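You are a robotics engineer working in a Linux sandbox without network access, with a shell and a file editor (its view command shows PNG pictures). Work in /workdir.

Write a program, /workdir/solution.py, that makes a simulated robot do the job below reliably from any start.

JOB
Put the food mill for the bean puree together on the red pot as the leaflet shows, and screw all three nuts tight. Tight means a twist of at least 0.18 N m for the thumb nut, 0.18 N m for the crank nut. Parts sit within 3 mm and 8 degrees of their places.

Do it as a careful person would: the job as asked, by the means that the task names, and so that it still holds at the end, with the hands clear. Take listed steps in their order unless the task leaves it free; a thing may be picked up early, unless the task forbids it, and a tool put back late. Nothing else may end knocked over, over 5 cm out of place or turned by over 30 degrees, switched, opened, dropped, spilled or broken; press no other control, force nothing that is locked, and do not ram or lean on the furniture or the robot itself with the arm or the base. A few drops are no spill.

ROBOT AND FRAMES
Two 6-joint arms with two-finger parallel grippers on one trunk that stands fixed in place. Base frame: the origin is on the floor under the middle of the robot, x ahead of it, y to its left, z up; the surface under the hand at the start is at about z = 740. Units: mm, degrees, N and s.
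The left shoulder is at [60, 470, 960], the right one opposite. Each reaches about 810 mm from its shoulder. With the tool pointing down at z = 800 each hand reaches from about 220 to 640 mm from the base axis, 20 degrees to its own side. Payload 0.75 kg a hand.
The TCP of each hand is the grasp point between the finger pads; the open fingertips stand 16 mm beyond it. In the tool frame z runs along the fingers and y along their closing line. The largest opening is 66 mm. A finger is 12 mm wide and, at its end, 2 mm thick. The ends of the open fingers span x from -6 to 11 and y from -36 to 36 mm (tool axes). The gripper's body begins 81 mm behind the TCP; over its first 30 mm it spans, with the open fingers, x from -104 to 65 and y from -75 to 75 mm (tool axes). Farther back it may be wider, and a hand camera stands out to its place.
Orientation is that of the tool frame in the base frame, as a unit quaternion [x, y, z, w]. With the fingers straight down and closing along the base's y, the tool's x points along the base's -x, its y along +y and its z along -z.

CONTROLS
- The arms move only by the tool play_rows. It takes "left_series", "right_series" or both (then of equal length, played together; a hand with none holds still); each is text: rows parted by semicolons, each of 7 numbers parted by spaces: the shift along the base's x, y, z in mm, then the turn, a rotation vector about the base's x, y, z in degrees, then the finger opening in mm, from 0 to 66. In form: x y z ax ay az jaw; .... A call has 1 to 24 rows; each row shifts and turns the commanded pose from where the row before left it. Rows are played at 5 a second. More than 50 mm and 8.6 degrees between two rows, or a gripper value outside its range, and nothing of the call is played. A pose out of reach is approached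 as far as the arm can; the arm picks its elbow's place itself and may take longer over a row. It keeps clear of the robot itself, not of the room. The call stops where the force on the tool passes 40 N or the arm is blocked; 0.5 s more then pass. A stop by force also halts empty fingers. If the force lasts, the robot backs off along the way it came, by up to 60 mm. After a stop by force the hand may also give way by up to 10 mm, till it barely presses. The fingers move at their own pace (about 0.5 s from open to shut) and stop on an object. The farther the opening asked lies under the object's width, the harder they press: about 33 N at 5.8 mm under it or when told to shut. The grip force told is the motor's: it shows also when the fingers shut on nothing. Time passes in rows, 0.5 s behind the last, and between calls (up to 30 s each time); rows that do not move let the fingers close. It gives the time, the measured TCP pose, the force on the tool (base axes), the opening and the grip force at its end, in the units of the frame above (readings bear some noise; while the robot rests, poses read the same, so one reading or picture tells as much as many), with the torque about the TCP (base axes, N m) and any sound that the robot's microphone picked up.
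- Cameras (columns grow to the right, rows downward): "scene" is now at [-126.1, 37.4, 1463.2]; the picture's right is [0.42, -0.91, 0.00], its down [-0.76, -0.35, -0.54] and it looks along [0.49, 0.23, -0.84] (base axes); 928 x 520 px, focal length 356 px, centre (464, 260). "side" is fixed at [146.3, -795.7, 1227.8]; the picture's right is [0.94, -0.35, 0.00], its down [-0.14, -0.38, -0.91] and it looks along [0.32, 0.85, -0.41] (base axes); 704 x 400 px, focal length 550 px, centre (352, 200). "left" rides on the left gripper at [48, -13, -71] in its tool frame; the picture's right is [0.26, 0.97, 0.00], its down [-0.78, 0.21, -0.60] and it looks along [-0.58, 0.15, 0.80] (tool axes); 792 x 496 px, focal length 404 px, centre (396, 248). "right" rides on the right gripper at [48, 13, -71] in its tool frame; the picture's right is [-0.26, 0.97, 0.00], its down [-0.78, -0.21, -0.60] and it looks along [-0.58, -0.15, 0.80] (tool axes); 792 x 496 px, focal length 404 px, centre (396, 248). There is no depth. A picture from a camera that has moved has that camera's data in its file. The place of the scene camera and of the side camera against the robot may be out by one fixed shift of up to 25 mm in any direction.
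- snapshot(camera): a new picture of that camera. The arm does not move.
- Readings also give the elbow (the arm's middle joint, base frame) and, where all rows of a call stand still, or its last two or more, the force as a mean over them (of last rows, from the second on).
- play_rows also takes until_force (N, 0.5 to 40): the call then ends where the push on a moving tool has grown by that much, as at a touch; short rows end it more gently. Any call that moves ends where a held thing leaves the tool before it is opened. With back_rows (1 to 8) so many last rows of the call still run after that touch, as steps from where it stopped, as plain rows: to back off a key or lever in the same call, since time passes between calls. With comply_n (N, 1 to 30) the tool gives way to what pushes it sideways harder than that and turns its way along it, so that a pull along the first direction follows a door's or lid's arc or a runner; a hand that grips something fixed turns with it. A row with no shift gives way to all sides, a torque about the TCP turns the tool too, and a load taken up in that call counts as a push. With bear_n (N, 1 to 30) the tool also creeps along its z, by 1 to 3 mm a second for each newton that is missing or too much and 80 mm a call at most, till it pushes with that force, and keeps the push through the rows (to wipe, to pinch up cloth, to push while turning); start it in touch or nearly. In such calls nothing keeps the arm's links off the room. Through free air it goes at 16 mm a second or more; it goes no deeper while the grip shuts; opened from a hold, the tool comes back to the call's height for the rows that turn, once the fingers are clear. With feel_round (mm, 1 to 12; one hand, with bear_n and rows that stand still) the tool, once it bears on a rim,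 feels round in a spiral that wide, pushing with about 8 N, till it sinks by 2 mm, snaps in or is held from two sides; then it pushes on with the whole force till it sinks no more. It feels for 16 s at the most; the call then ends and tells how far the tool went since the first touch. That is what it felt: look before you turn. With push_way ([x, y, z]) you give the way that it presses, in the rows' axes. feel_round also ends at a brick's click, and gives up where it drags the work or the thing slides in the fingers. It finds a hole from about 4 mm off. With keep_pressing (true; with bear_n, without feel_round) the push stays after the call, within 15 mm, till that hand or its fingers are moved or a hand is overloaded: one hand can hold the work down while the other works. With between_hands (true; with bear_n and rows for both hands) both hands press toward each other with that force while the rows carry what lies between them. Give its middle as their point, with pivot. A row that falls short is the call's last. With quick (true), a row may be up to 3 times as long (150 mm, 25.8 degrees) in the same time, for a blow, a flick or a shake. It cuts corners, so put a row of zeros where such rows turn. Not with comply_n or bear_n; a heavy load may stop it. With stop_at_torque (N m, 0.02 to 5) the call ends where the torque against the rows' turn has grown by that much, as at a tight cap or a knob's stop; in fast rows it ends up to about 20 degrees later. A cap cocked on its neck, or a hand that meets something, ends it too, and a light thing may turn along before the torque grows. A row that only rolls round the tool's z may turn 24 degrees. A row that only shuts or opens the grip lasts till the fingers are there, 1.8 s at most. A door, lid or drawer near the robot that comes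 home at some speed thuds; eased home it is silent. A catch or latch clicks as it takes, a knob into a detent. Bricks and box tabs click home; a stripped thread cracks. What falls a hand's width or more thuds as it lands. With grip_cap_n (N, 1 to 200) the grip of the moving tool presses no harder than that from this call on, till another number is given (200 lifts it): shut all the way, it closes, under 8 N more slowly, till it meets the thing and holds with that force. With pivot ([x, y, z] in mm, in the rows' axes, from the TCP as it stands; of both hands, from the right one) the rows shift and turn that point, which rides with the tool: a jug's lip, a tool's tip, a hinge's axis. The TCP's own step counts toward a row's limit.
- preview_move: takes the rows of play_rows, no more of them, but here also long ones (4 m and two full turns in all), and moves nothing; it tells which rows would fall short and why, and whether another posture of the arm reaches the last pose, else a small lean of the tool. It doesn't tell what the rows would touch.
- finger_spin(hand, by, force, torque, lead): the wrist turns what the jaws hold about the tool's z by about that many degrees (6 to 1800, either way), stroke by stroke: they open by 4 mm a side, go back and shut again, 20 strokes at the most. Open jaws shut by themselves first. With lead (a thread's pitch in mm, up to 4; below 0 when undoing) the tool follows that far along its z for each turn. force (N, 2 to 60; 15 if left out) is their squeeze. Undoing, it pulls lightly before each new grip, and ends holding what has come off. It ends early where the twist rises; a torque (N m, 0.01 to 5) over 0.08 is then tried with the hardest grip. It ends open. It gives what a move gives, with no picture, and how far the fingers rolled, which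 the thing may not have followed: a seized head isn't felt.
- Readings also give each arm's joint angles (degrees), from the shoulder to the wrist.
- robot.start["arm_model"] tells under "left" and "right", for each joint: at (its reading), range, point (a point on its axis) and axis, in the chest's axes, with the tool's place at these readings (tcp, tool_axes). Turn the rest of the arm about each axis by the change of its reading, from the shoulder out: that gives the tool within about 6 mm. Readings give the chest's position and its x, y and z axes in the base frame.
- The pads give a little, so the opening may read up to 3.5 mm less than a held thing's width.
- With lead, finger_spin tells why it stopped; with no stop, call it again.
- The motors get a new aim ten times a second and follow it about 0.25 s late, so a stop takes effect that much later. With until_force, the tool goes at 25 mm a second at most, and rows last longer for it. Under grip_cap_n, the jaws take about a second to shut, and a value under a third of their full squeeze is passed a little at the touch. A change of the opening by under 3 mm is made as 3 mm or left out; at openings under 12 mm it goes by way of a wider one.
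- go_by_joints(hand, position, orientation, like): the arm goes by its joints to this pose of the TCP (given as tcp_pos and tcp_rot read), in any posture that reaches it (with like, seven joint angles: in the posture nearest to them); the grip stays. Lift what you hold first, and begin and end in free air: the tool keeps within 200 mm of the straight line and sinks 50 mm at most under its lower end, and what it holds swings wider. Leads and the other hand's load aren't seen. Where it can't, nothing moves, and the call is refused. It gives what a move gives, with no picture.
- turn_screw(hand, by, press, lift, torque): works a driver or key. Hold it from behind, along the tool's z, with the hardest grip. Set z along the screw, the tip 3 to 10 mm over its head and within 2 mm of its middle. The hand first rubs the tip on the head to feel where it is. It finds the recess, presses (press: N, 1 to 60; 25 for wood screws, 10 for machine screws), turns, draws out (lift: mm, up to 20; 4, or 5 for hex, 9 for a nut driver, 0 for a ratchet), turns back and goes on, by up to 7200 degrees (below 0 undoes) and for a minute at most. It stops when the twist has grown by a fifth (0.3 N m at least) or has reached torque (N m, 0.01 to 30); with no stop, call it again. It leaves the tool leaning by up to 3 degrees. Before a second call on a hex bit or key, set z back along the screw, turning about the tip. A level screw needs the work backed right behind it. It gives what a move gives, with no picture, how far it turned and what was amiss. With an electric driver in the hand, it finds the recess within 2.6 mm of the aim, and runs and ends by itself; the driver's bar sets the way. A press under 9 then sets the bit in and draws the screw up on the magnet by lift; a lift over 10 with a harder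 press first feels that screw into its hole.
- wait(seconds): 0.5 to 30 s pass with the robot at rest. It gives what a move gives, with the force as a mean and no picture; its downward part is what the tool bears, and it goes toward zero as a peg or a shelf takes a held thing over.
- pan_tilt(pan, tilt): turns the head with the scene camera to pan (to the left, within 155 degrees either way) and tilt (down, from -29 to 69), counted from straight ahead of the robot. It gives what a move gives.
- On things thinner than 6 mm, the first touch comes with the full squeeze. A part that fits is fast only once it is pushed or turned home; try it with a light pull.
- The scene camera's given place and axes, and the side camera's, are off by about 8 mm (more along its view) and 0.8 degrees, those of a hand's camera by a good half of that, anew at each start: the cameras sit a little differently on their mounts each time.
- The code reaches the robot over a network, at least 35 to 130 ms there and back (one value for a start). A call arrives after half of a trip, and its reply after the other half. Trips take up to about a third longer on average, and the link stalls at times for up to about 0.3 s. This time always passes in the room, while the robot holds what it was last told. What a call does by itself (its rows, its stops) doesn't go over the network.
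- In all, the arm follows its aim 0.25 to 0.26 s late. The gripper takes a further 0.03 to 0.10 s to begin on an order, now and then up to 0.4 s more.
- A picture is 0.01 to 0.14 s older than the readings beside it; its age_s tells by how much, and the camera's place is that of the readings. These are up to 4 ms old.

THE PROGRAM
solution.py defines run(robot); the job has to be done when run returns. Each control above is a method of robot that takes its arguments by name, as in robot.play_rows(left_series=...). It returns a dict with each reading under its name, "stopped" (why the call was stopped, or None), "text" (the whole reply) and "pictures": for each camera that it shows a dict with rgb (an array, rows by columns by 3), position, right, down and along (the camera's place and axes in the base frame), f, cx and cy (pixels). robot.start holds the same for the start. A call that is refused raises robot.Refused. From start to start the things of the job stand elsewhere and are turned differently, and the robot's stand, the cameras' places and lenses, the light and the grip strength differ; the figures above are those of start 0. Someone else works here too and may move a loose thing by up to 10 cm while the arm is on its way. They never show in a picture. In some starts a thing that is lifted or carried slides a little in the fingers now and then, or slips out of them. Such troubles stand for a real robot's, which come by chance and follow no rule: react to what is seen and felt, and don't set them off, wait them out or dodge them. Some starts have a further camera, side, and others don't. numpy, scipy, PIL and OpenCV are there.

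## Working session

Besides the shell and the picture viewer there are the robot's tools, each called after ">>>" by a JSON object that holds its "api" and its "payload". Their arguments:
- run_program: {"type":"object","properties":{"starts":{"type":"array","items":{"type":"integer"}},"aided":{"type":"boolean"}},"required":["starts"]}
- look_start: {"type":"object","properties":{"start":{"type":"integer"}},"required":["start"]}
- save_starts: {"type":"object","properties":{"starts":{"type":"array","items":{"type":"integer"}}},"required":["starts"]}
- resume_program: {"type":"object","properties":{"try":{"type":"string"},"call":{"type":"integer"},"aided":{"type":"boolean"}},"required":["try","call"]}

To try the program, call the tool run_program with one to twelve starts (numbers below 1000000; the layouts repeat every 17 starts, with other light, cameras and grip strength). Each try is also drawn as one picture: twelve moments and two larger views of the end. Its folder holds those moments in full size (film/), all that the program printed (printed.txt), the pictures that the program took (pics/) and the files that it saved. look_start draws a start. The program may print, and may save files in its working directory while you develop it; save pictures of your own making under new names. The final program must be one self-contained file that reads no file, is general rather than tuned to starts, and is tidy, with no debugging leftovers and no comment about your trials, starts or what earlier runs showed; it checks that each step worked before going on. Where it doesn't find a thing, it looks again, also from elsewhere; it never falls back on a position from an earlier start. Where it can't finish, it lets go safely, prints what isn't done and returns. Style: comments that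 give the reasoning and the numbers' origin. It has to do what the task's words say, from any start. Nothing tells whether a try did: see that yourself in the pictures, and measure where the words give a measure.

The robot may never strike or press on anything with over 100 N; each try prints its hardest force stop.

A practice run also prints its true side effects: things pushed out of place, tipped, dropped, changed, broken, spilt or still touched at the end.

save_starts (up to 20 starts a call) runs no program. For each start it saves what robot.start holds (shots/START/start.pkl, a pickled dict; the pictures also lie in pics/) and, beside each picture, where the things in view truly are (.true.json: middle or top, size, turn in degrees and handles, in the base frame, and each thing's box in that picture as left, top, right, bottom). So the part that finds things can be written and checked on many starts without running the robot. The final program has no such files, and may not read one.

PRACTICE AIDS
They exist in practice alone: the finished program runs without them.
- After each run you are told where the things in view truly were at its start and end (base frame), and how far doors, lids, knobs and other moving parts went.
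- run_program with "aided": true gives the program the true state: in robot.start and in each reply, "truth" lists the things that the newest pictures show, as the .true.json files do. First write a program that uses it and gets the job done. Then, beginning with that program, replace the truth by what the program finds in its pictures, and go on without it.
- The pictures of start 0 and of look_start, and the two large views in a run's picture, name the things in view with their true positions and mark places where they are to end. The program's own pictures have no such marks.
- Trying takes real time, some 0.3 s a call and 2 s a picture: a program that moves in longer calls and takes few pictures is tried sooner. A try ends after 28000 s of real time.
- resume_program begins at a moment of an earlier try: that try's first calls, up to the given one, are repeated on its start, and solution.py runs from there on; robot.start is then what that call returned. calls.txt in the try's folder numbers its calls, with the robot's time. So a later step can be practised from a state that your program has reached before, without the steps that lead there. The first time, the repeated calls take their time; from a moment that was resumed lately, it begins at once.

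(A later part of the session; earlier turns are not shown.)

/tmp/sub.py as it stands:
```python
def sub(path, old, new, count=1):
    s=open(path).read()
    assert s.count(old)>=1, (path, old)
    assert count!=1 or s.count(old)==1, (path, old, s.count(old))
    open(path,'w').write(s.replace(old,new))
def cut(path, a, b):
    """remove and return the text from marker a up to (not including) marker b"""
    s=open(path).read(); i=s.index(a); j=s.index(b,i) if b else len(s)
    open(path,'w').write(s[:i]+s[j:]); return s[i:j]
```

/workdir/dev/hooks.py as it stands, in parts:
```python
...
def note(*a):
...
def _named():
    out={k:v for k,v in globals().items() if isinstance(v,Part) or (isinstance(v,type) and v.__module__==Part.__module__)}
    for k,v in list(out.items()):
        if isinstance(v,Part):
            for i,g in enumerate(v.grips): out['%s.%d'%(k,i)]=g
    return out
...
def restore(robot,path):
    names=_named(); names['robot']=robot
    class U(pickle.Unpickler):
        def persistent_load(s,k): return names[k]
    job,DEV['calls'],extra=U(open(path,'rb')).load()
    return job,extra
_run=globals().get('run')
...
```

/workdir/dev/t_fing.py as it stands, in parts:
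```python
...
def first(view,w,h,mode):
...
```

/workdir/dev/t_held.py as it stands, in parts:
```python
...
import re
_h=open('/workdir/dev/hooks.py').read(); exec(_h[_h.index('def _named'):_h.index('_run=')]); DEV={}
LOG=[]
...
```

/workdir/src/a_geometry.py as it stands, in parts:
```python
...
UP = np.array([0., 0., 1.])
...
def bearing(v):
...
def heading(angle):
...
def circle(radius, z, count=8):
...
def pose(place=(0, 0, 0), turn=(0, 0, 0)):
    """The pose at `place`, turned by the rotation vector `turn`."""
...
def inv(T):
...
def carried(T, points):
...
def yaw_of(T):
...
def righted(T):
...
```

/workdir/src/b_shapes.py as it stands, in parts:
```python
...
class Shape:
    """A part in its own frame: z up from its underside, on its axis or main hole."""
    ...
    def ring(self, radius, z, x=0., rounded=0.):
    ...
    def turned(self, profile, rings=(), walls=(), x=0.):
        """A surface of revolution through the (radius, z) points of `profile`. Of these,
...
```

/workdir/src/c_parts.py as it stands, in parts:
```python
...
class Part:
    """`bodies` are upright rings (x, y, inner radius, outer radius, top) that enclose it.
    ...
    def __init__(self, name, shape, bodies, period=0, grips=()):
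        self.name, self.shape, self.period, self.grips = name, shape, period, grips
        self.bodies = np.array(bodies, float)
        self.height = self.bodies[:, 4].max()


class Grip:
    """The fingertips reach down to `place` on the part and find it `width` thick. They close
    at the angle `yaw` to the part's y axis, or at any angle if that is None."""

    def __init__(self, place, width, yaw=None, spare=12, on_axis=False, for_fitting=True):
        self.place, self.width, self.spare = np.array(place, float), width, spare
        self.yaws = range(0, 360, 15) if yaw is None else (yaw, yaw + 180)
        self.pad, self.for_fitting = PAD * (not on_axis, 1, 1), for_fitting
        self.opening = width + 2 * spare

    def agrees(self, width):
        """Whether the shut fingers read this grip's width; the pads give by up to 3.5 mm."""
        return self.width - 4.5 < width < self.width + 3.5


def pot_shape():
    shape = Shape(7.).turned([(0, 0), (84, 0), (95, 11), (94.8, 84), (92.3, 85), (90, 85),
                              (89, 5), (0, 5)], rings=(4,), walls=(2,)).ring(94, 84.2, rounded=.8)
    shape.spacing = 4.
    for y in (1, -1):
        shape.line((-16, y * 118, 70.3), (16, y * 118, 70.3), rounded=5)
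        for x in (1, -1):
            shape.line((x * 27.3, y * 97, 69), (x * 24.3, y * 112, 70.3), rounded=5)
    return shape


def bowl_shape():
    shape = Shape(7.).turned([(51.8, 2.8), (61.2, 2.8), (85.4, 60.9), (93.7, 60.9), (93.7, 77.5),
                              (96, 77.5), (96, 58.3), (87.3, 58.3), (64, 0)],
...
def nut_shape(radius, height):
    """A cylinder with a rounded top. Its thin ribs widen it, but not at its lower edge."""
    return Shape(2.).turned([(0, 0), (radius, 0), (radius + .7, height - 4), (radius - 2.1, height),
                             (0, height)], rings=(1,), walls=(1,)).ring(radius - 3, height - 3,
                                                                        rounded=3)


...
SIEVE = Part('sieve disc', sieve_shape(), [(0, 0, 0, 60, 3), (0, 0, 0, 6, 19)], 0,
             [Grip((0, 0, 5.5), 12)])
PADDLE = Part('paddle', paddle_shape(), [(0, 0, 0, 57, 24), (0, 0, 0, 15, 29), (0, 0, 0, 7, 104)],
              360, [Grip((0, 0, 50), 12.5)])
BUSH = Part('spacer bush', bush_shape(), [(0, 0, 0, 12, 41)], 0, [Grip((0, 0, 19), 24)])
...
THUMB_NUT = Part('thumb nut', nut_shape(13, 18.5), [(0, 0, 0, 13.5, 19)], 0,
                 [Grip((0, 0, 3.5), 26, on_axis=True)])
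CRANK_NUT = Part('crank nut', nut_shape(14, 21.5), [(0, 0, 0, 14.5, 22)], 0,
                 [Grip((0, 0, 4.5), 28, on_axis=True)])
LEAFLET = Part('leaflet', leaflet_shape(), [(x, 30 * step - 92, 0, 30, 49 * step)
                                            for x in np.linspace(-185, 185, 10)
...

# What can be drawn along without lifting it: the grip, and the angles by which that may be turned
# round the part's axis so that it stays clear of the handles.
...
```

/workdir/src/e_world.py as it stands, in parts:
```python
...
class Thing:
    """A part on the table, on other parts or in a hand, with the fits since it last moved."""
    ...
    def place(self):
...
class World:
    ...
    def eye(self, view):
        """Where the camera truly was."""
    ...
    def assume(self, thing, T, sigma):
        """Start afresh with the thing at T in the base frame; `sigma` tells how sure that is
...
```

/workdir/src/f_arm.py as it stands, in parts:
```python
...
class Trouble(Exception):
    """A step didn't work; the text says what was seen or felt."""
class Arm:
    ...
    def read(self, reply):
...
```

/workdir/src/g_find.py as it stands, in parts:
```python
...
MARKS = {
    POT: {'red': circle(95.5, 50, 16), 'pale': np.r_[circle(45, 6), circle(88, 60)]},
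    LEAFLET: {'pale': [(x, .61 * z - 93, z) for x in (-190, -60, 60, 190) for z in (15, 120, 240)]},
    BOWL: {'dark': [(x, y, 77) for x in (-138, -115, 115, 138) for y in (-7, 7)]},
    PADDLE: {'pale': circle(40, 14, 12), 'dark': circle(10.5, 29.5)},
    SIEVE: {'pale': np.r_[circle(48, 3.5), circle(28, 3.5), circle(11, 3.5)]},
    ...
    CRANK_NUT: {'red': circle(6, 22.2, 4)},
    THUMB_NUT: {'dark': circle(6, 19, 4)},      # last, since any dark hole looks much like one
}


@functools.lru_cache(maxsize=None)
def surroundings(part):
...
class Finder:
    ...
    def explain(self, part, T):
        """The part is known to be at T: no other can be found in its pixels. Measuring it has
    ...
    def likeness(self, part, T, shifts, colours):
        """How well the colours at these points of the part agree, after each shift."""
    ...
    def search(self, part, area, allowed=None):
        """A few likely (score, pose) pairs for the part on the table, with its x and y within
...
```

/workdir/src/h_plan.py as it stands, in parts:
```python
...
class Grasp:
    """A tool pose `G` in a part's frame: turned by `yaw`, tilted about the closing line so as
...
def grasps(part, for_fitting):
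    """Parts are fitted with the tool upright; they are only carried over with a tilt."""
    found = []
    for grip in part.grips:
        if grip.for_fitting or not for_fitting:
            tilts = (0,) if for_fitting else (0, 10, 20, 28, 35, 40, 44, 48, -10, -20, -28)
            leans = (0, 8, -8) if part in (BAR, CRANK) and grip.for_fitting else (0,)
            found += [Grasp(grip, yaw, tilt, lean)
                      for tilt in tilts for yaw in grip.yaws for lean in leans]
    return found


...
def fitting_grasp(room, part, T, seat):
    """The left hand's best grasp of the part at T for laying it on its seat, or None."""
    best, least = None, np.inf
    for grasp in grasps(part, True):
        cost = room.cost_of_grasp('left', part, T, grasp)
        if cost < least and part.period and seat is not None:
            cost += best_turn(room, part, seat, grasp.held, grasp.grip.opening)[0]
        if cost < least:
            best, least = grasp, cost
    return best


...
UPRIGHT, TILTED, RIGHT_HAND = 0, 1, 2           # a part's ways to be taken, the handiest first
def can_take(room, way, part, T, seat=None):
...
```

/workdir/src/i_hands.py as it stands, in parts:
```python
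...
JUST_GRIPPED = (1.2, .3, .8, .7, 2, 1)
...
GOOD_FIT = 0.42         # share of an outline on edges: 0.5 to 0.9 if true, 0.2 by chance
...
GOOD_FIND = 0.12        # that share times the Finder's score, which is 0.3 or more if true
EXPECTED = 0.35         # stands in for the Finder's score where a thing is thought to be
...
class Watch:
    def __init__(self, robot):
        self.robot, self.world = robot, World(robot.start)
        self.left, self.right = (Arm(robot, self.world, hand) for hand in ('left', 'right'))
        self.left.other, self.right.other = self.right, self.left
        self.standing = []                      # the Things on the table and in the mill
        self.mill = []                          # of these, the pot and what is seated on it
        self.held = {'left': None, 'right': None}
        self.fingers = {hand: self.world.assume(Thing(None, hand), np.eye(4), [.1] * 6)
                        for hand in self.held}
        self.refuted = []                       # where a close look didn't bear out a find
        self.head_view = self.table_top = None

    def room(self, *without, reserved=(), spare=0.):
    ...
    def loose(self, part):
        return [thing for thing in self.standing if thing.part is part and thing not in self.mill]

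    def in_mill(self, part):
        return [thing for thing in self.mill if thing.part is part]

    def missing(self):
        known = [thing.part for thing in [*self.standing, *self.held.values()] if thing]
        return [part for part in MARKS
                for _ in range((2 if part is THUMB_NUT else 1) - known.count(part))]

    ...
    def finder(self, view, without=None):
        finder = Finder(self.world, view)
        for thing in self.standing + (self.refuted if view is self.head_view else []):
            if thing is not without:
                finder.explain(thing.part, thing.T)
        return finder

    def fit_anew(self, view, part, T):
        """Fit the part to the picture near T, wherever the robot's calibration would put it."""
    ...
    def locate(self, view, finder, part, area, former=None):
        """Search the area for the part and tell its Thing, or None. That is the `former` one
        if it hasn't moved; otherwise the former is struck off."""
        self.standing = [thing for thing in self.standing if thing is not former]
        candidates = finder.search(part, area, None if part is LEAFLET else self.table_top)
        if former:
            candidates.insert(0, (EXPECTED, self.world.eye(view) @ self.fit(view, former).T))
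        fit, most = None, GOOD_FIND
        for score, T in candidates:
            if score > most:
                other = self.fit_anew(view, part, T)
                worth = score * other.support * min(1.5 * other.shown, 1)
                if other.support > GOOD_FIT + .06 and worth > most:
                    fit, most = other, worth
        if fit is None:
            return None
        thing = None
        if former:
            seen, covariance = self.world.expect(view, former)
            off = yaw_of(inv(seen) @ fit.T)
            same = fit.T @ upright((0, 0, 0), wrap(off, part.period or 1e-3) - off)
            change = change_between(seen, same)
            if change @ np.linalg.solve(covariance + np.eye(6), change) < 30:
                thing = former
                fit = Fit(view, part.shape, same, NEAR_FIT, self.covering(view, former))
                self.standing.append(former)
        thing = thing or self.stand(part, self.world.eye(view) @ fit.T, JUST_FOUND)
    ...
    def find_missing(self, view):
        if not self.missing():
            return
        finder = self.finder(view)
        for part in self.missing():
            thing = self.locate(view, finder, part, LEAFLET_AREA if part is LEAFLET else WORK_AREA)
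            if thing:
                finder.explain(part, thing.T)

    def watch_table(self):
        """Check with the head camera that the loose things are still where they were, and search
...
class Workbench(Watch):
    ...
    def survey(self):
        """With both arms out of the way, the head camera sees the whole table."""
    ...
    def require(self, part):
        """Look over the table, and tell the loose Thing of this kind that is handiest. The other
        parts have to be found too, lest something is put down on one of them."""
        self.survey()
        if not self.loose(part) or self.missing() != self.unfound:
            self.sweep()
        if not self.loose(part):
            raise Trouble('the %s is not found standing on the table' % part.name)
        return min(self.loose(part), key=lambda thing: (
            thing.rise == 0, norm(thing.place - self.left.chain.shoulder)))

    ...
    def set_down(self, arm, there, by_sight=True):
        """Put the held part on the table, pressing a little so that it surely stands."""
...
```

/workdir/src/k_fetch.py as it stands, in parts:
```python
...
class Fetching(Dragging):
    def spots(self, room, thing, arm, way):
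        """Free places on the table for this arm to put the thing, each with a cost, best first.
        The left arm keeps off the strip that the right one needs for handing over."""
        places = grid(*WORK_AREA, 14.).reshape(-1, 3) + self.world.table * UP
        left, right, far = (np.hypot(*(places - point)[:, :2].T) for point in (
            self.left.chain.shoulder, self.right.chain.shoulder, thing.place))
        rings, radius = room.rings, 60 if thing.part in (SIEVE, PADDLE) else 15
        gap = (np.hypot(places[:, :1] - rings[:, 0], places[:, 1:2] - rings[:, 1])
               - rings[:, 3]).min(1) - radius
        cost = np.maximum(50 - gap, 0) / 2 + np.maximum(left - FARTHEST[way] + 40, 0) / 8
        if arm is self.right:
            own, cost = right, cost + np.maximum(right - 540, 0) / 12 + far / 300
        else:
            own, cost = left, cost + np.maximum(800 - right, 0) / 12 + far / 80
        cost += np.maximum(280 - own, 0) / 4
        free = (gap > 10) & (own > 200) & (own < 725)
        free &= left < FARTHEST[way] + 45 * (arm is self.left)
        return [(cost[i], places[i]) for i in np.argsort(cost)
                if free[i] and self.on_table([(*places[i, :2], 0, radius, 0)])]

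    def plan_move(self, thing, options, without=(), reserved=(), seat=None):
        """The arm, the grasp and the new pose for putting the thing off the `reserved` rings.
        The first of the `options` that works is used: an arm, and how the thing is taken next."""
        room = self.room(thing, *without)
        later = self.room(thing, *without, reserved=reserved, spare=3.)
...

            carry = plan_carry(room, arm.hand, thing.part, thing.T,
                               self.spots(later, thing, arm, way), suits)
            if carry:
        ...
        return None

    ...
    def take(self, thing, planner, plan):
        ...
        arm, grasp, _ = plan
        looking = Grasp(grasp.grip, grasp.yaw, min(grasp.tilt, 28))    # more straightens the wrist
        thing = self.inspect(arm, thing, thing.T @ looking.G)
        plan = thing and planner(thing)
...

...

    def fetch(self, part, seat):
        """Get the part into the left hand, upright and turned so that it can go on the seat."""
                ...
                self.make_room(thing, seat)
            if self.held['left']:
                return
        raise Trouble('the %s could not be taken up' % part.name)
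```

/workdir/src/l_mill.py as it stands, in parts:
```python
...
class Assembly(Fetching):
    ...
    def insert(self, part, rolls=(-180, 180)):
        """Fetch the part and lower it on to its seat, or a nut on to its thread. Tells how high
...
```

>>> {"api": "run_program", "payload": {"starts": [68,69,70,71], "aided": true}}

```text
start 68: the program ran to its end; ended at 242 s after 111 calls; force stops 0; side effects: none; picture: runs/031_start68/film.png
truly, at the start (base frame, mm): enamel pot middle [450.0, 134.0, 782.0], turned -87.0 degrees; mill bowl middle [434.0, 474.0, 790.0], turned -88.0 degrees; sieve disc middle [629.0, -232.0, 749.0], turned 69.0 degrees; mill paddle middle [357.0, -111.0, 792.0], turned 3.0 degrees; spacer bush middle [266.0, 57.0, 761.0], turned -135.0 degrees; bridge bar middle [231.0, 336.0, 745.0], turned -96.0 degrees; crank middle [347.0, -234.0, 763.0], turned -164.0 degrees; thumb nut middle [276.0, 127.0, 749.0], turned -32.0 degrees; thumb nut middle [259.0, -61.0, 749.0], turned 122.0 degrees; crank nut middle [463.0, -113.0, 751.0], turned -59.0 degrees; leaflet middle [739.0, 77.0, 873.0], turned -92.0 degrees
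truly, at the end (base frame, mm): enamel pot middle [450.0, 134.0, 782.0], turned -87.0 degrees; mill bowl middle [434.0, 474.0, 790.0], turned -88.0 degrees; sieve disc middle [629.0, -232.0, 749.0], turned 69.0 degrees; mill paddle middle [357.0, -111.0, 792.0], turned 3.0 degrees; spacer bush middle [297.0, 150.0, 761.0], turned -135.0 degrees; bridge bar middle [231.0, 336.0, 745.0], turned -96.0 degrees; crank middle [428.0, -327.0, 763.0], turned 158.0 degrees; thumb nut middle [317.0, 197.0, 749.0], turned -44.0 degrees; thumb nut middle [333.0, 9.0, 749.0], turned 122.0 degrees; crank nut middle [465.0, -212.0, 751.0], turned -59.0 degrees; rice pan middle [312.0, -614.0, 761.0], turned -90.0 degrees; bean pan middle [510.0, -598.0, 761.0], turned -90.0 degrees; pan rack middle [330.0, -804.0, 796.0], turned -90.0 degrees; small inner pot middle [560.0, -804.0, 810.0], turned -90.0 degrees

start 69: the program ran to its end; ended at 229 s after 106 calls; force stops 0; side effects: none; picture: runs/031_start69/film.png
truly, at the start (base frame, mm): enamel pot middle [386.0, 275.0, 782.0], turned -92.0 degrees; mill bowl middle [500.0, 660.0, 790.0], turned -94.0 degrees; sieve disc middle [647.0, -141.0, 749.0], turned -116.0 degrees; mill paddle middle [380.0, 93.0, 792.0], turned -81.0 degrees; spacer bush middle [418.0, -7.0, 761.0], turned 57.0 degrees; bridge bar middle [298.0, 515.0, 745.0], turned 57.0 degrees; crank middle [242.0, 109.0, 763.0], turned 97.0 degrees; thumb nut middle [256.0, 3.0, 749.0], turned 168.0 degrees; thumb nut middle [404.0, -86.0, 749.0], turned -4.0 degrees; crank nut middle [524.0, -145.0, 751.0], turned -169.0 degrees; leaflet middle [693.0, 178.0, 873.0], turned -80.0 degrees
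truly, at the end (base frame, mm): enamel pot middle [386.0, 275.0, 782.0], turned -92.0 degrees; mill bowl middle [500.0, 660.0, 790.0], turned -94.0 degrees; sieve disc middle [647.0, -141.0, 749.0], turned -116.0 degrees; mill paddle middle [381.0, 93.0, 792.0], turned -81.0 degrees; spacer bush middle [450.0, 89.0, 761.0], turned 57.0 degrees; bridge bar middle [298.0, 515.0, 745.0], turned 57.0 degrees; crank middle [327.0, -41.0, 763.0], turned 103.0 degrees; thumb nut middle [311.0, 83.0, 749.0], turned 12.0 degrees; thumb nut middle [360.0, -3.0, 749.0], turned -4.0 degrees; crank nut middle [437.0, -194.0, 751.0], turned -168.0 degrees; rice pan middle [312.0, -464.0, 761.0], turned -90.0 degrees; pan rack middle [330.0, -654.0, 796.0], turned -90.0 degrees; bean pan middle [510.0, -448.0, 761.0], turned -90.0 degrees; small inner pot middle [560.0, -654.0, 810.0], turned -90.0 degrees

start 70: the program ran to its end; ended at 248 s after 111 calls; force stops 0; side effects: none; picture: runs/031_start70/film.png
truly, at the start (base frame, mm): enamel pot middle [491.0, 64.0, 782.0], turned -89.0 degrees; mill bowl middle [542.0, 361.0, 790.0], turned -92.0 degrees; sieve disc middle [427.0, -387.0, 749.0], turned 148.0 degrees; mill paddle middle [556.0, -179.0, 792.0], turned -172.0 degrees; spacer bush middle [435.0, -149.0, 761.0], turned 113.0 degrees; bridge bar middle [392.0, 315.0, 745.0], turned -93.0 degrees; crank middle [298.0, 151.0, 763.0], turned 171.0 degrees; thumb nut middle [312.0, -47.0, 749.0], turned 158.0 degrees; thumb nut middle [286.0, -106.0, 749.0], turned -38.0 degrees; crank nut middle [368.0, -134.0, 751.0], turned 102.0 degrees; leaflet middle [806.0, 99.0, 873.0], turned -91.0 degrees
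truly, at the end (base frame, mm): enamel pot middle [491.0, 64.0, 782.0], turned -89.0 degrees; mill bowl middle [542.0, 361.0, 790.0], turned -92.0 degrees; sieve disc middle [427.0, -387.0, 749.0], turned 148.0 degrees; mill paddle middle [556.0, -179.0, 792.0], turned -172.0 degrees; spacer bush middle [437.0, -152.0, 761.0], turned 100.0 degrees; bridge bar middle [392.0, 315.0, 745.0], turned -93.0 degrees; crank middle [366.0, 195.0, 772.0], turned 154.0 degrees; thumb nut middle [312.0, 57.0, 749.0], turned 156.0 degrees; thumb nut middle [316.0, -7.0, 749.0], turned -39.0 degrees; crank nut middle [340.0, -73.0, 754.0], turned -12.0 degrees; rice pan middle [362.0, -664.0, 761.0], turned -90.0 degrees; bean pan middle [560.0, -648.0, 761.0], turned -90.0 degrees; pan rack middle [380.0, -854.0, 796.0], turned -90.0 degrees

start 71: the program ran to its end; ended at 249 s after 111 calls; force stops 0; side effects: none; picture: runs/031_start71/film.png
truly, at the start (base frame, mm): enamel pot middle [519.0, 189.0, 782.0], turned -84.0 degrees; mill bowl middle [535.0, 492.0, 790.0], turned 85.0 degrees; sieve disc middle [594.0, -218.0, 749.0], turned 172.0 degrees; mill paddle middle [561.0, -39.0, 792.0], turned -124.0 degrees; spacer bush middle [351.0, -222.0, 761.0], turned 14.0 degrees; bridge bar middle [333.0, 455.0, 745.0], turned 89.0 degrees; crank middle [312.0, 162.0, 763.0], turned -108.0 degrees; thumb nut middle [368.0, -73.0, 749.0], turned 4.0 degrees; thumb nut middle [425.0, -224.0, 749.0], turned -80.0 degrees; crank nut middle [449.0, -60.0, 751.0], turned 164.0 degrees
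truly, at the end (base frame, mm): enamel pot middle [519.0, 189.0, 782.0], turned -84.0 degrees; mill bowl middle [535.0, 492.0, 790.0], turned 85.0 degrees; sieve disc middle [594.0, -218.0, 749.0], turned 172.0 degrees; mill paddle middle [561.0, -39.0, 792.0], turned -124.0 degrees; spacer bush middle [357.0, -113.0, 761.0], turned 13.0 degrees; bridge bar middle [333.0, 455.0, 745.0], turned 89.0 degrees; crank middle [342.0, 73.0, 763.0], turned -109.0 degrees; thumb nut middle [393.0, 24.0, 749.0], turned 3.0 degrees; thumb nut middle [359.0, -141.0, 749.0], turned -72.0 degrees; crank nut middle [360.0, -8.0, 751.0], turned 165.0 degrees; rice pan middle [362.0, -564.0, 761.0], turned -90.0 degrees; pan rack middle [380.0, -754.0, 796.0], turned -90.0 degrees; bean pan middle [560.0, -548.0, 761.0], turned -90.0 degrees; small inner pot middle [610.0, -754.0, 810.0], turned -90.0 degrees
```

```bash
cd /workdir; grep -h -E "truth" runs/031_start70/notes.txt | tail -1; ls runs/031_start70 runs/031_start70/pics | tr '\n' ' '; python - <<'EOF'
import pickle,glob,cv2,numpy as np
ims=[]
for f in sorted(glob.glob('/workdir/runs/031_start70/close_*.pkl')):
    t,rgb,*_=pickle.load(open(f,'rb')); print(f,t['name'],t['centre'],t['tilt'],t['yaw'])
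    ims.append(cv2.resize(rgb[...,::-1],(792,496)))
while len(ims)%2: ims.append(0*ims[0])
cv2.imwrite('/tmp/a.png',np.vstack([np.hstack(ims[i:i+2]) for i in range(0,len(ims),2)]))
EOF
```

```text
[97 220s] truth [('spacer bush', [437.0, -152.0, 761.0], 0, 100.0), ('crank', [366.0, 195.0, 772.0], 12, 154.0), ('thumb nut', [312.0, 57.0, 749.0], 0, 156.0), ('thumb nut', [316.0, -7.0, 749.0], 0, -39.0), ('crank nut', [340.0, -73.0, 754.0], 90, -12.0)]
runs/031_start70: calls.txt ck_dropped.pkl close_100.pkl close_103.pkl close_105.pkl close_107.pkl close_109.pkl film film.png fit_0004.jpg fit_0007.jpg fit_0010.jpg fit_0013.jpg fit_0017.jpg fit_0024.jpg fit_0027.jpg fit_0030.jpg fit_0034.jpg fit_0041.jpg fit_0044.jpg fit_0047.jpg fit_0051.jpg fit_0058.jpg fit_0061.jpg fit_0065.jpg fit_0069.jpg fit_0082.jpg fit_0085.jpg fit_0089.jpg fit_0093.jpg fit_0100.jpg fit_0103.jpg fit_0105.jpg fit_0107.jpg fit_0109.jpg fits.txt notes.txt pics printed.txt replies.txt solution.py truth.txt  runs/031_start70/pics: 000_left.json 000_left.png 000_right.json 000_right.png 000_scene.json 000_scene.png 000_side.json 000_side.png 005_scene.json 005_scene.png 009_left.json 009_left.png 013_left.json 013_left.png 017_left.json 017_left.png 022_left.json 022_left.png 027_scene.json 027_scene.png 031_left.json 031_left.png 035_left.json 035_left.png 038_left.json 038_left.png 043_left.json 043_left.png 049_scene.json 049_scene.png 053_left.json 053_left.png 056_left.json 056_left.png 060_left.json 060_left.png 065_left.json 065_left.png 070_scene.json 070_scene.png 074_left.json 074_left.png 077_left.json 077_left.png 082_left.json 082_left.png 087_left.json 087_left.png 102_left.json 102_left.png 106_left.json 106_left.png 110_left.json 110_left.png 115_left.json 115_left.png 120_scene.json 120_scene.png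 121_scene.json 121_scene.png 123_right.json 123_right.png 127_left.json 127_left.png 129_left.json 129_left.png 131_left.json 131_left.png 133_left.json 133_left.png /workdir/runs/031_start70/close_100.pkl spacer bush [437.0, -152.0, 761.0] 0 100.0
/workdir/runs/031_start70/close_103.pkl crank [366.0, 195.0, 772.0] 12 154.0
/workdir/runs/031_start70/close_105.pkl thumb nut [312.0, 57.0, 749.0] 0 156.0
/workdir/runs/031_start70/close_107.pkl thumb nut [316.0, -7.0, 749.0] 0 -39.0
/workdir/runs/031_start70/close_109.pkl crank nut [340.0, -73.0, 754.0] 90 -12.0
```

View /tmp/a.png

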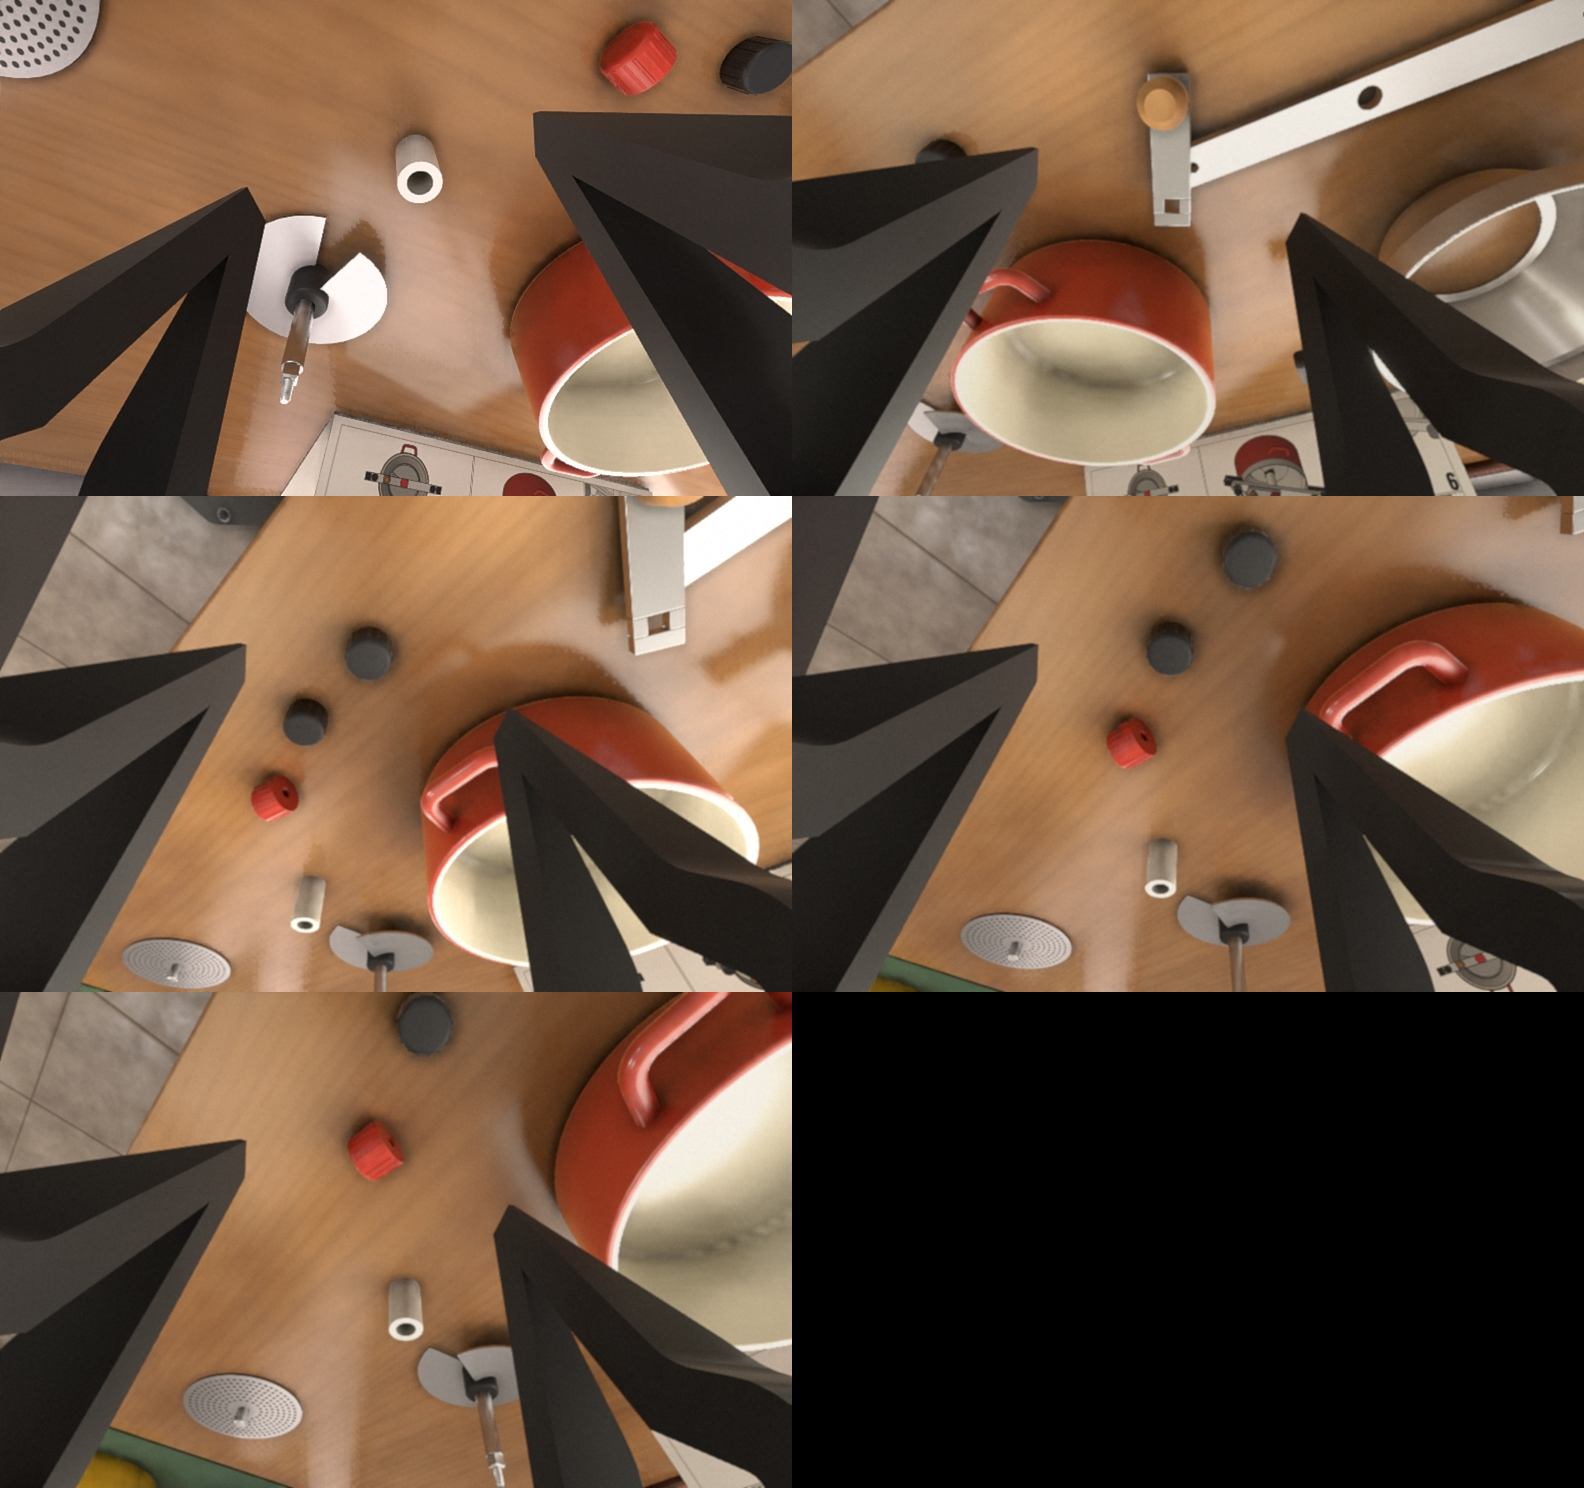

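```bash
cd /workdir; python - <<'EOF'
exec(open('/tmp/sub.py').read())
# shapes
s=open('src/b_shapes.py').read()
s=s.rstrip('\n')+'''


class Moved:
    """A shape that lies at the pose T in another frame."""

    def __init__(self, shape, T):
        self.shape, self.T, self.back = shape, T, inv(T)

    def edges(self, eye):
        points, tangents = self.shape.edges(carried(self.back, eye))
        return carried(self.T, points), tangents @ self.T[:3, :3].T

    def hides(self, points, eye):
        return self.shape.hides(carried(self.back, points), carried(self.back, eye))
'''
open('src/b_shapes.py','w').write(s)

sub('src/c_parts.py','''        self.height = self.bodies[:, 4].max()

''','''        self.height = self.bodies[:, 4].max()
        self.proper, self.forms = self, [self]  # the forms are the ways in which it can lie


class Fallen(Part):
    """A nut or the bush, fallen over by a quarter turn more than the form `righted`: on its side
    with its top toward x, or upside down.

    A hand low over the table can slant by 35 degrees either way, and so turn it back by 70. It
    drops through the other 20 by itself, since even the tall bush only topples from 30 on."""

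    SLANT = 35.

    def __init__(self, righted, period):
        proper, on_side = righted.proper, righted.proper is righted
        width, length = proper.grips[0].width, proper.height
        across, height = (length, width) if on_side else (width, length)
        middle = pose(UP * height / 2)
        frame = middle @ pose(turn=(0, 90 if on_side else 180, 0)) @ pose(-UP * length / 2)
        bodies = [(x, 0, 0, width / 2 + 1, height) for x in (-.3 * length, .3 * length)]
        super().__init__('fallen ' + proper.name, Moved(proper.shape, frame),
                         bodies if on_side else proper.bodies, period,
                         [Grip((0, 0, 4), width, 0 if on_side else None)])
        # The frame that stands on the table when the part is turned back and rests on an edge.
        turn = 2 * self.SLANT
        self.on_edge = middle @ pose(turn=(0, turn, 0)) @ pose(
            -UP * (heading(turn) @ (height, across, 0)) / 2)
        self.proper, self.righted = proper, righted
        proper.forms.append(self)

''')
sub('src/c_parts.py','''    """A cylinder with a rounded top. Its thin ribs widen it, but not at its lower edge."""
    return Shape(2.).turned([(0, 0), (radius, 0), (radius + .7, height - 4), (radius - 2.1, height),
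                             (0, height)], rings=(1,), walls=(1,)).ring(radius - 3, height - 3,
                                                                        rounded=3)
''','''    """A cylinder with a rounded, closed top. Its thin ribs widen it, but not at its lower edge.
    Little but the hole tells which way up it is, so that gets many points."""
    shape = Shape(2.).turned([(0, 0), (radius, 0), (radius + .7, height - 4), (radius - 2.1, height),
                              (0, height)], rings=(1,), walls=(1,))
    shape.ring(radius - 3, height - 3, rounded=3).spacing = .8
    return shape.ring(2.7, 0)
''')
sub('src/c_parts.py','''LEAFLET = Part(''','''FALLEN = [Fallen(BUSH, 180)] + [Fallen(Fallen(nut, 360), 0) for nut in (THUMB_NUT, CRANK_NUT)]
LEAFLET = Part(''')
EOF
grep -n "MARKS" src/*.py; cat dev/runpics.py; sed -n 1,60p dev/t_first.py
```

```text
src/g_find.py:12:MARKS = {
src/g_find.py:138:                * self.likeness(part, T, shifts, MARKS[part]))
src/i_hands.py:59:        return [part for part in MARKS
import glob,json,cv2,numpy as np,functools,os
@functools.lru_cache(None)
def _index(run):
    calls=[int(l.split()[0]) for l in open('/workdir/runs/%s/calls.txt'%run) if 'snapshot' in l]
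    files=[f for f in sorted(glob.glob('/workdir/runs/%s/pics/*.png'%run),key=lambda f:int(os.path.basename(f).split('_')[0])) if not os.path.basename(f).startswith('000')]
    return dict(zip(calls[-len(files):],files))
def picfile(run,call): return _index(run)[call]
def picture(run,call):
    f=picfile(run,call); p=json.load(open(f[:-4]+'.json')); p['rgb']=cv2.imread(f)[...,::-1].copy(); return p
"""replay the first survey of runs"""
exec(open("/workdir/dev/sim.py").read()); exec(open('/workdir/dev/runpics.py').read())
import time
def note(*a): pass
def trace(*a): pass
ims=[]
NAMES={'enamel pot':POT,'mill bowl':BOWL,'sieve disc':SIEVE,'mill paddle':PADDLE,'spacer bush':BUSH,'bridge bar':BAR,'crank':CRANK,'thumb nut':THUMB_NUT,'crank nut':CRANK_NUT}
import re
for d in sorted(sum((glob.glob('runs/'+a) for a in sys.argv[1:]),[])):
    run=d[5:]
    n=int(run.split('start')[1]); start=pickle.load(open('shots/%d/start.pkl'%(n%17),'rb'))
    call=min(c for c in _index(run) if c>0 and 'scene' in picfile(run,c))
    class R: pass
    r=R(); r.start=start; r.snapshot=lambda camera:{'pictures':{'scene':picture(run,call)}}
    t0=time.time(); w=Watch(r); w.watch_table()
    T=[(NAMES[m[2]],np.array([float(x) for x in m[3].split(',')])[:2]) for m in (re.match(r'(\d+) (.*?) \[(.*?)\] yaw (\S+)',l) for l in open(d+'/truth.txt')) if int(m[1])==call]
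    err=[min([norm(t.place[:2]-p) for q,p in T if q is t.part]+[999])-(33 if t.part is CRANK else 0) for t in w.standing if t.part is not LEAFLET]
    print(run,call,'missing',[p.name for p in w.missing()],'worst %.0f'%max(err),'table',w.table_top.min(0),w.table_top.max(0),'%.0fs'%(time.time()-t0),flush=True)
    v=w.head_view; im=np.ascontiguousarray(v.rgb[...,::-1]); 
    P=np.c_[w.table_top[:,0],np.full(len(w.table_top),740)]
    cv2.polylines(im,[v.project(carried(inv(w.world.eye(v)),P)).astype(np.int32)],True,(0,255,0),2)
    for t in w.standing: cv2.circle(im,tuple(v.project(carried(inv(w.world.eye(v)),t.place)).astype(int)),3,(255,0,0),-1)
    ims.append(cv2.resize(im,(464,260),interpolation=cv2.INTER_AREA))
ims+=[0*ims[0]]*(-len(ims)%4)
cv2.imwrite('/tmp/a.png',np.vstack([np.hstack(ims[i:i+4]) for i in range(0,len(ims),4)]))
```

```bash
cd /workdir; python - <<'EOF'
exec(open('/tmp/sub.py').read())
sub('src/c_parts.py','''FALLEN = [Fallen(BUSH, 180)] + [Fallen(Fallen(nut, 360), 0) for nut in (THUMB_NUT, CRANK_NUT)]
LEAFLET''','''LEAFLET''')
sub('src/c_parts.py','''        self.proper, self.righted = proper, righted
        proper.forms.append(self)
''','''        self.proper, self.righted = proper, righted
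''')
sub('src/c_parts.py','''        self.proper, self.forms = self, [self]  # the forms are the ways in which it can lie
''','''        self.proper = self
''')
sub('src/c_parts.py','''# What can be drawn along''','''ON_SIDE = [Fallen(BUSH, 180), Fallen(THUMB_NUT, 360), Fallen(CRANK_NUT, 360)]
FALLEN = ON_SIDE + [Fallen(nut, 0) for nut in ON_SIDE[1:]]     # the bush has no top or bottom

# What can be drawn along''')
sub('src/g_find.py','''looks much like one
}
''','''looks much like one
}
MARKS_OF_FALLEN = {form: {colour: circle(7, form.height + 1.5, 4) for colour in MARKS[form.proper]}
                   for form in FALLEN}
''')
sub('src/g_find.py','''self.likeness(part, T, shifts, MARKS[part]))''','''self.likeness(part, T, shifts, MARKS.get(part) or MARKS_OF_FALLEN[part]))''')
sub('src/h_plan.py','''    """Parts are fitted with the tool upright; they are only carried over with a tilt."""
    found = []
''','''    """Parts are fitted with the tool upright; they are only carried over with a tilt. A fallen
    part is first turned up, so the hand slants toward the end that is to come up."""
    if for_fitting and part in FALLEN:
        slanted = [Grasp(grip, yaw, side * part.SLANT)
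                   for grip in part.grips for yaw in grip.yaws for side in (1, -1)]
        return [grasp for grasp in slanted if part.period < 360 or grasp.G[0, 2] < 0]
    found = []
''')
sub('src/h_plan.py','''        if cost < least and part.period and seat is not None:''','''        if cost < least and part.period and seat is not None and part not in FALLEN:''')
sub('src/i_hands.py','''        self.head_view = self.table_top = None
''','''        self.fallen = []                        # the forms to reckon with; none till a mishap
        self.head_view = self.table_top = None
''')
sub('src/i_hands.py','''        return [thing for thing in self.standing if thing.part is part and thing not in self.mill]
''','''        return [thing for thing in self.standing
                if thing.part.proper is part and thing not in self.mill]
''')
sub('src/i_hands.py','''        known = [thing.part for thing in''','''        known = [thing.part.proper for thing in''')
sub('src/i_hands.py','''        candidates = finder.search(part, area, None if part is LEAFLET else self.table_top)
        if former:
            candidates.insert(0, (EXPECTED, self.world.eye(view) @ self.fit(view, former).T))
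        fit, most = None, GOOD_FIND
        for score, T in candidates:
            if score > most:
                other = self.fit_anew(view, part, T)
                worth = score * other.support * min(1.5 * other.shown, 1)
                if other.support > GOOD_FIT + .06 and worth > most:
                    fit, most = other, worth
        if fit is None:
            return None
        thing = None
        if former:
''','''        candidates = [(form, *found) for form in self.forms(part) for found in finder.search(
            form, area, None if part is LEAFLET else self.table_top)]
        if former:
            candidates.insert(0, (part, EXPECTED, self.world.eye(view) @ self.fit(view, former).T))
        fit, most = None, GOOD_FIND
        for form, score, T in candidates:
            if score > most:
                other = self.fit_anew(view, form, T)
                worth = score * other.support * min(1.5 * other.shown, 1)
                if other.support > GOOD_FIT + .06 and worth > most:
                    part, fit, most = form, other, worth
        if fit is None:
            return None
        thing = None
        if former and former.part is part:
''')
sub('src/i_hands.py','''    def missing(self):''','''    def forms(self, part):
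        return [part.proper] + [form for form in self.fallen if form.proper is part.proper]

    def missing(self):''')
sub('src/i_hands.py','''                finder.explain(part, thing.T)

    def watch''','''                finder.explain(thing.part, thing.T)

    def watch''')
sub('src/n_job.py','''        self.survey()
        if self.mill and part in''','''        self.fallen = FALLEN
        self.survey()
        if self.mill and part in''')
sub('src/k_fetch.py','''        looking = Grasp(grasp.grip, grasp.yaw, min(grasp.tilt, 28))    # more straightens the wrist
''','''        tilt = np.clip(grasp.tilt, -28, 28)     # more would straighten or overbend the wrist
        looking = Grasp(grasp.grip, grasp.yaw, tilt)
''')
sub('src/k_fetch.py','''    def spots(self, room, thing, arm, way):
        """Free places on the table for this arm to put the thing, each with a cost, best first.
        The left arm keeps off the strip that the right one needs for handing over."""''','''    def spots(self, room, part, T, arm, way):
        """Free places on the table for this arm to put the part from T, each with a cost, best
        first. The left arm keeps off the strip that the right one needs for handing over."""''')
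sub('src/k_fetch.py','''self.right.chain.shoulder, thing.place))
        rings, radius = room.rings, 60 if thing.part in (SIEVE, PADDLE) else 15''','''self.right.chain.shoulder, T[:3, 3]))
        rings, radius = room.rings, 60 if part in (SIEVE, PADDLE) else 15''')
sub('src/k_fetch.py','''self.spots(later, thing, arm, way), suits)''','''self.spots(later, thing.part, thing.T, arm, way), suits)''')
sub('src/k_fetch.py','''    def fetch(self, part, seat):''','''    def turn_up(self):
        """The left hand holds a fallen part aslant. Slant it the other way, and set the part down
        on its edge in an open place. The next close look tells how it has come to lie."""
        arm, held, room = self.left, self.held['left'], self.room(spare=3.)
        part = held.part.righted
        T = held.T @ upright((0, 0, 0), bearing(-held.T[2])) @ held.part.on_edge
        for _, spot in self.spots(room, part, self.taken_from, arm, UPRIGHT):
            cost, there = min(((room.cost('left', there @ inv(T), arm.width + 18), there)
                               for there in (upright(spot, yaw) for yaw in range(0, 360, 30))),
                              key=lambda choice: choice[0])
            if cost < 20 and can_take(room, UPRIGHT, part, there):
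                note('turn up', held.part.name, held.part.period, spot, yaw_of(there), cost)
                self.held['left'] = self.world.assume(Thing(part, 'left'), T, JUST_GRIPPED)
                self.taken_from = there
                return self.set_down(arm, there, by_sight=False)
        raise Trouble('no room is found to turn up the %s' % held.part.name)

    def fetch(self, part, seat):''')
sub('src/k_fetch.py','''            if self.held['left']:
                return
        raise''','''            if self.held['left'] and self.held['left'].part is part:
                return
            if self.held['left']:
                self.turn_up()
        raise''')
# dev hooks: name the forms for pickling
sub('dev/hooks.py','''    for k,v in list(out.items()):
        if isinstance(v,Part):''','''    out.update({'FALLEN%d'%i:v for i,v in enumerate(FALLEN)}); out['FALLEN']=FALLEN
    for k,v in list(out.items()):
        if isinstance(v,Part):''')
sub('dev/hooks.py','''    return job,extra''','''    if not hasattr(job,'fallen'): job.fallen=[]
    return job,extra''')
EOF
python build.py dev/hooks.py; cat dev/sim.py | head -40; grep -n -E "found|refuted|TROUBLE|checkpoint" runs/030_start72/notes.txt | sed -n '/69[0-9] /,$p' | head -20; grep "crank nut" runs/030_start72/fits.txt | awk '$1>698 && $1<790' | cut -c1-80; grep snapshot runs/030_start72/calls.txt | awk '$1>698 && $1<730'
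```

```text
exec(open('/workdir/dev/lib.py').read().replace("os.path.dirname(os.path.abspath(__file__))","'/workdir/dev'"))
sys.path.insert(0,'/workdir/dev')
from layouts import layout
NAMES={'enamel pot':POT,'mill bowl':BOWL,'sieve disc':SIEVE,'mill paddle':PADDLE,'spacer bush':BUSH,'bridge bar':BAR,'crank':CRANK,'thumb nut':THUMB_NUT,'crank nut':CRANK_NUT}
def truth_pose(t):
    p=NAMES[t['name']]; c=np.array(t['centre'],float); c[2]=t['foot_top_z'][0]
    if p is CRANK: c-=33*heading(t['yaw'])
    return upright(c,t['yaw'])
def layout_things(n):
    out=[]
    for t in layout(n):
        if t['name'] in NAMES and not any(p is NAMES[t['name']] and norm((T-truth_pose(t))[:2,3])<10 for p,T in out): out.append((NAMES[t['name']],truth_pose(t)))
    return out
def leaflet(n): return ([t for t in layout(n) if t['name']=='leaflet']+[dict(centre=[2000,0,0],yaw=0)])[0]
S=0.42
def px(p): return (int((760-p[1])*S),int((860-p[0])*S))
def plot(n,things,extra=()):
    im=np.full((int(860*S),int(1250*S),3),255,np.uint8)
    cv2.line(im,px((186,760)),px((186,-500)),(0,0,0),1)
    cv2.circle(im,px((60,470)),int(572*S),(255,150,150),1); cv2.circle(im,px((60,-470)),int(585*S),(150,150,255),1); cv2.circle(im,px((60,-470)),int(700*S),(200,200,255),1)
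    L=leaflet(n); P=carried(upright(L['centre'],L['yaw']),[(-210,-96,0),(210,-96,0),(210,96,0),(-210,96,0)]); cv2.polylines(im,[np.array([px(p) for p in P])],True,(0,150,150),1)
    for col,lst in (((0,0,0),things),((0,160,0),extra)):
      for p,T in lst:
        for r in bodies_at(p,T): cv2.circle(im,px(r),int(r[3]*S),(0,0,255) if p in(POT,CRANK_NUT) and col==(0,0,0) else col,1)
        cv2.putText(im,p.name.split()[-1][:3] if p is not THUMB_NUT else 'tn',px(T[:3,3]+(0,-14,0)),0,.35,(200,0,200),1)
    cv2.putText(im,str(n),(5,20),0,.7,(0,0,0),2)
    return im
265:[698 1377s] TROUBLE the left arm was stopped: stopped in row 10 (left hand): the held thing left the tool; the commanded pose is now the measured one
266:[706 1389s] found crank nut worth 0.22 [315.04  67.81 742.24] -0.0 None
268:[708 1395s] === checkpoint 9_1 call 708 cpu 162
316:[784 1571s] TROUBLE the crank nut does not go on to its seat
319:[799 1601s] === checkpoint 9_2 call 799 cpu 194
359:[850 1702s] TROUBLE the crank nut does not go on to its seat
362:[865 1732s] === checkpoint 9_3 call 865 cpu 205
402:[918 1837s] TROUBLE the crank nut does not go on to its seat
405:[933 1867s] === checkpoint 9_4 call 933 cpu 217
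445:[984 1967s] TROUBLE the crank nut does not go on to its seat
448:[1000 1998s] === checkpoint 9_5 call 1000 cpu 229
488:[1051 2102s] TROUBLE the crank nut does not go on to its seat
706 scene crank nut  OK sup 0.72 shown 1.00 [ 0.    0.   -0.02 -0.01 -0.   -0.  
715 left crank nut  OK sup 0.79 shown 1.00 [-0.65  0.31  1.08  0.    0.01 -0.  ]
718 left crank nut  OK sup 0.77 shown 0.56 [-1.19 -1.64  1.98 -0.02  0.21 -0.  ]
721 left crank nut  OK sup 0.57 shown 0.98 [-0.1   0.09 -0.22  0.32 -0.18  0.01]
725 left crank nut held OK sup 0.86 shown 0.72 [ 2.04  4.71 -1.93  2.39 -0.67 -0
729 left crank nut held OK sup 0.85 shown 0.72 [ 0.13 -0.26  0.02 -0.02 -0.17 -0
738 left crank nut  OK sup 0.68 shown 1.00 [1.86 0.14 0.53 0.04 0.05 0.  ]
741 left crank nut  OK sup 0.77 shown 1.00 [-0.31  0.33  2.44  0.37  0.11  0.  ]
744 left crank nut  OK sup 0.78 shown 1.00 [ 0.19  0.35 -0.2   0.14 -0.01  0.01]
748 left crank nut held OK sup 0.85 shown 0.48 [ 0.   -0.22 -0.32  0.46 -0.05 -0
750 left crank nut held OK sup 0.84 shown 0.47 [ 0.2   0.12 -0.06  1.07 -0.16  0
752 left crank nut held OK sup 0.88 shown 0.49 [-0.16 -0.04 -0.18  1.    0.28 -0
754 left crank nut held OK sup 0.81 shown 0.49 [ 0.18 -0.01 -0.16  0.39 -0.26  0
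758 left crank nut held OK sup 0.87 shown 0.48 [ 0.32 -0.97  0.39 -0.93 -0.15  0
760 left crank nut held OK sup 0.80 shown 0.48 [ 0.06 -0.18 -0.12 -0.31 -0.09  0
767 left crank nut held OK sup 0.85 shown 0.50 [ 0.09 -0.34  0.2  -0.9   0.13  0
769 left crank nut held OK sup 0.81 shown 0.50 [ 0.03 -0.06 -0.   -0.48 -0.15  0
775 left crank nut held OK sup 0.87 shown 0.50 [ 0.14 -0.31 -0.24 -0.13 -0.14  0
777 left crank nut held OK sup 0.82 shown 0.51 [-0.    0.14  0.15 -0.07 -0.16  0
784 left crank nut held OK sup 0.85 shown 0.51 [ 0.01 -0.08 -0.08  0.04 -0.01 -0
706 1389.1 s snapshot
708 1395.2 s snapshot
710 1398.3 s snapshot
712 1405.5 s snapshot
715 1422.6 s snapshot
718 1437.1 s snapshot
721 1441.6 s snapshot
725 1447.9 s snapshot
729 1460.7 s snapshot
```

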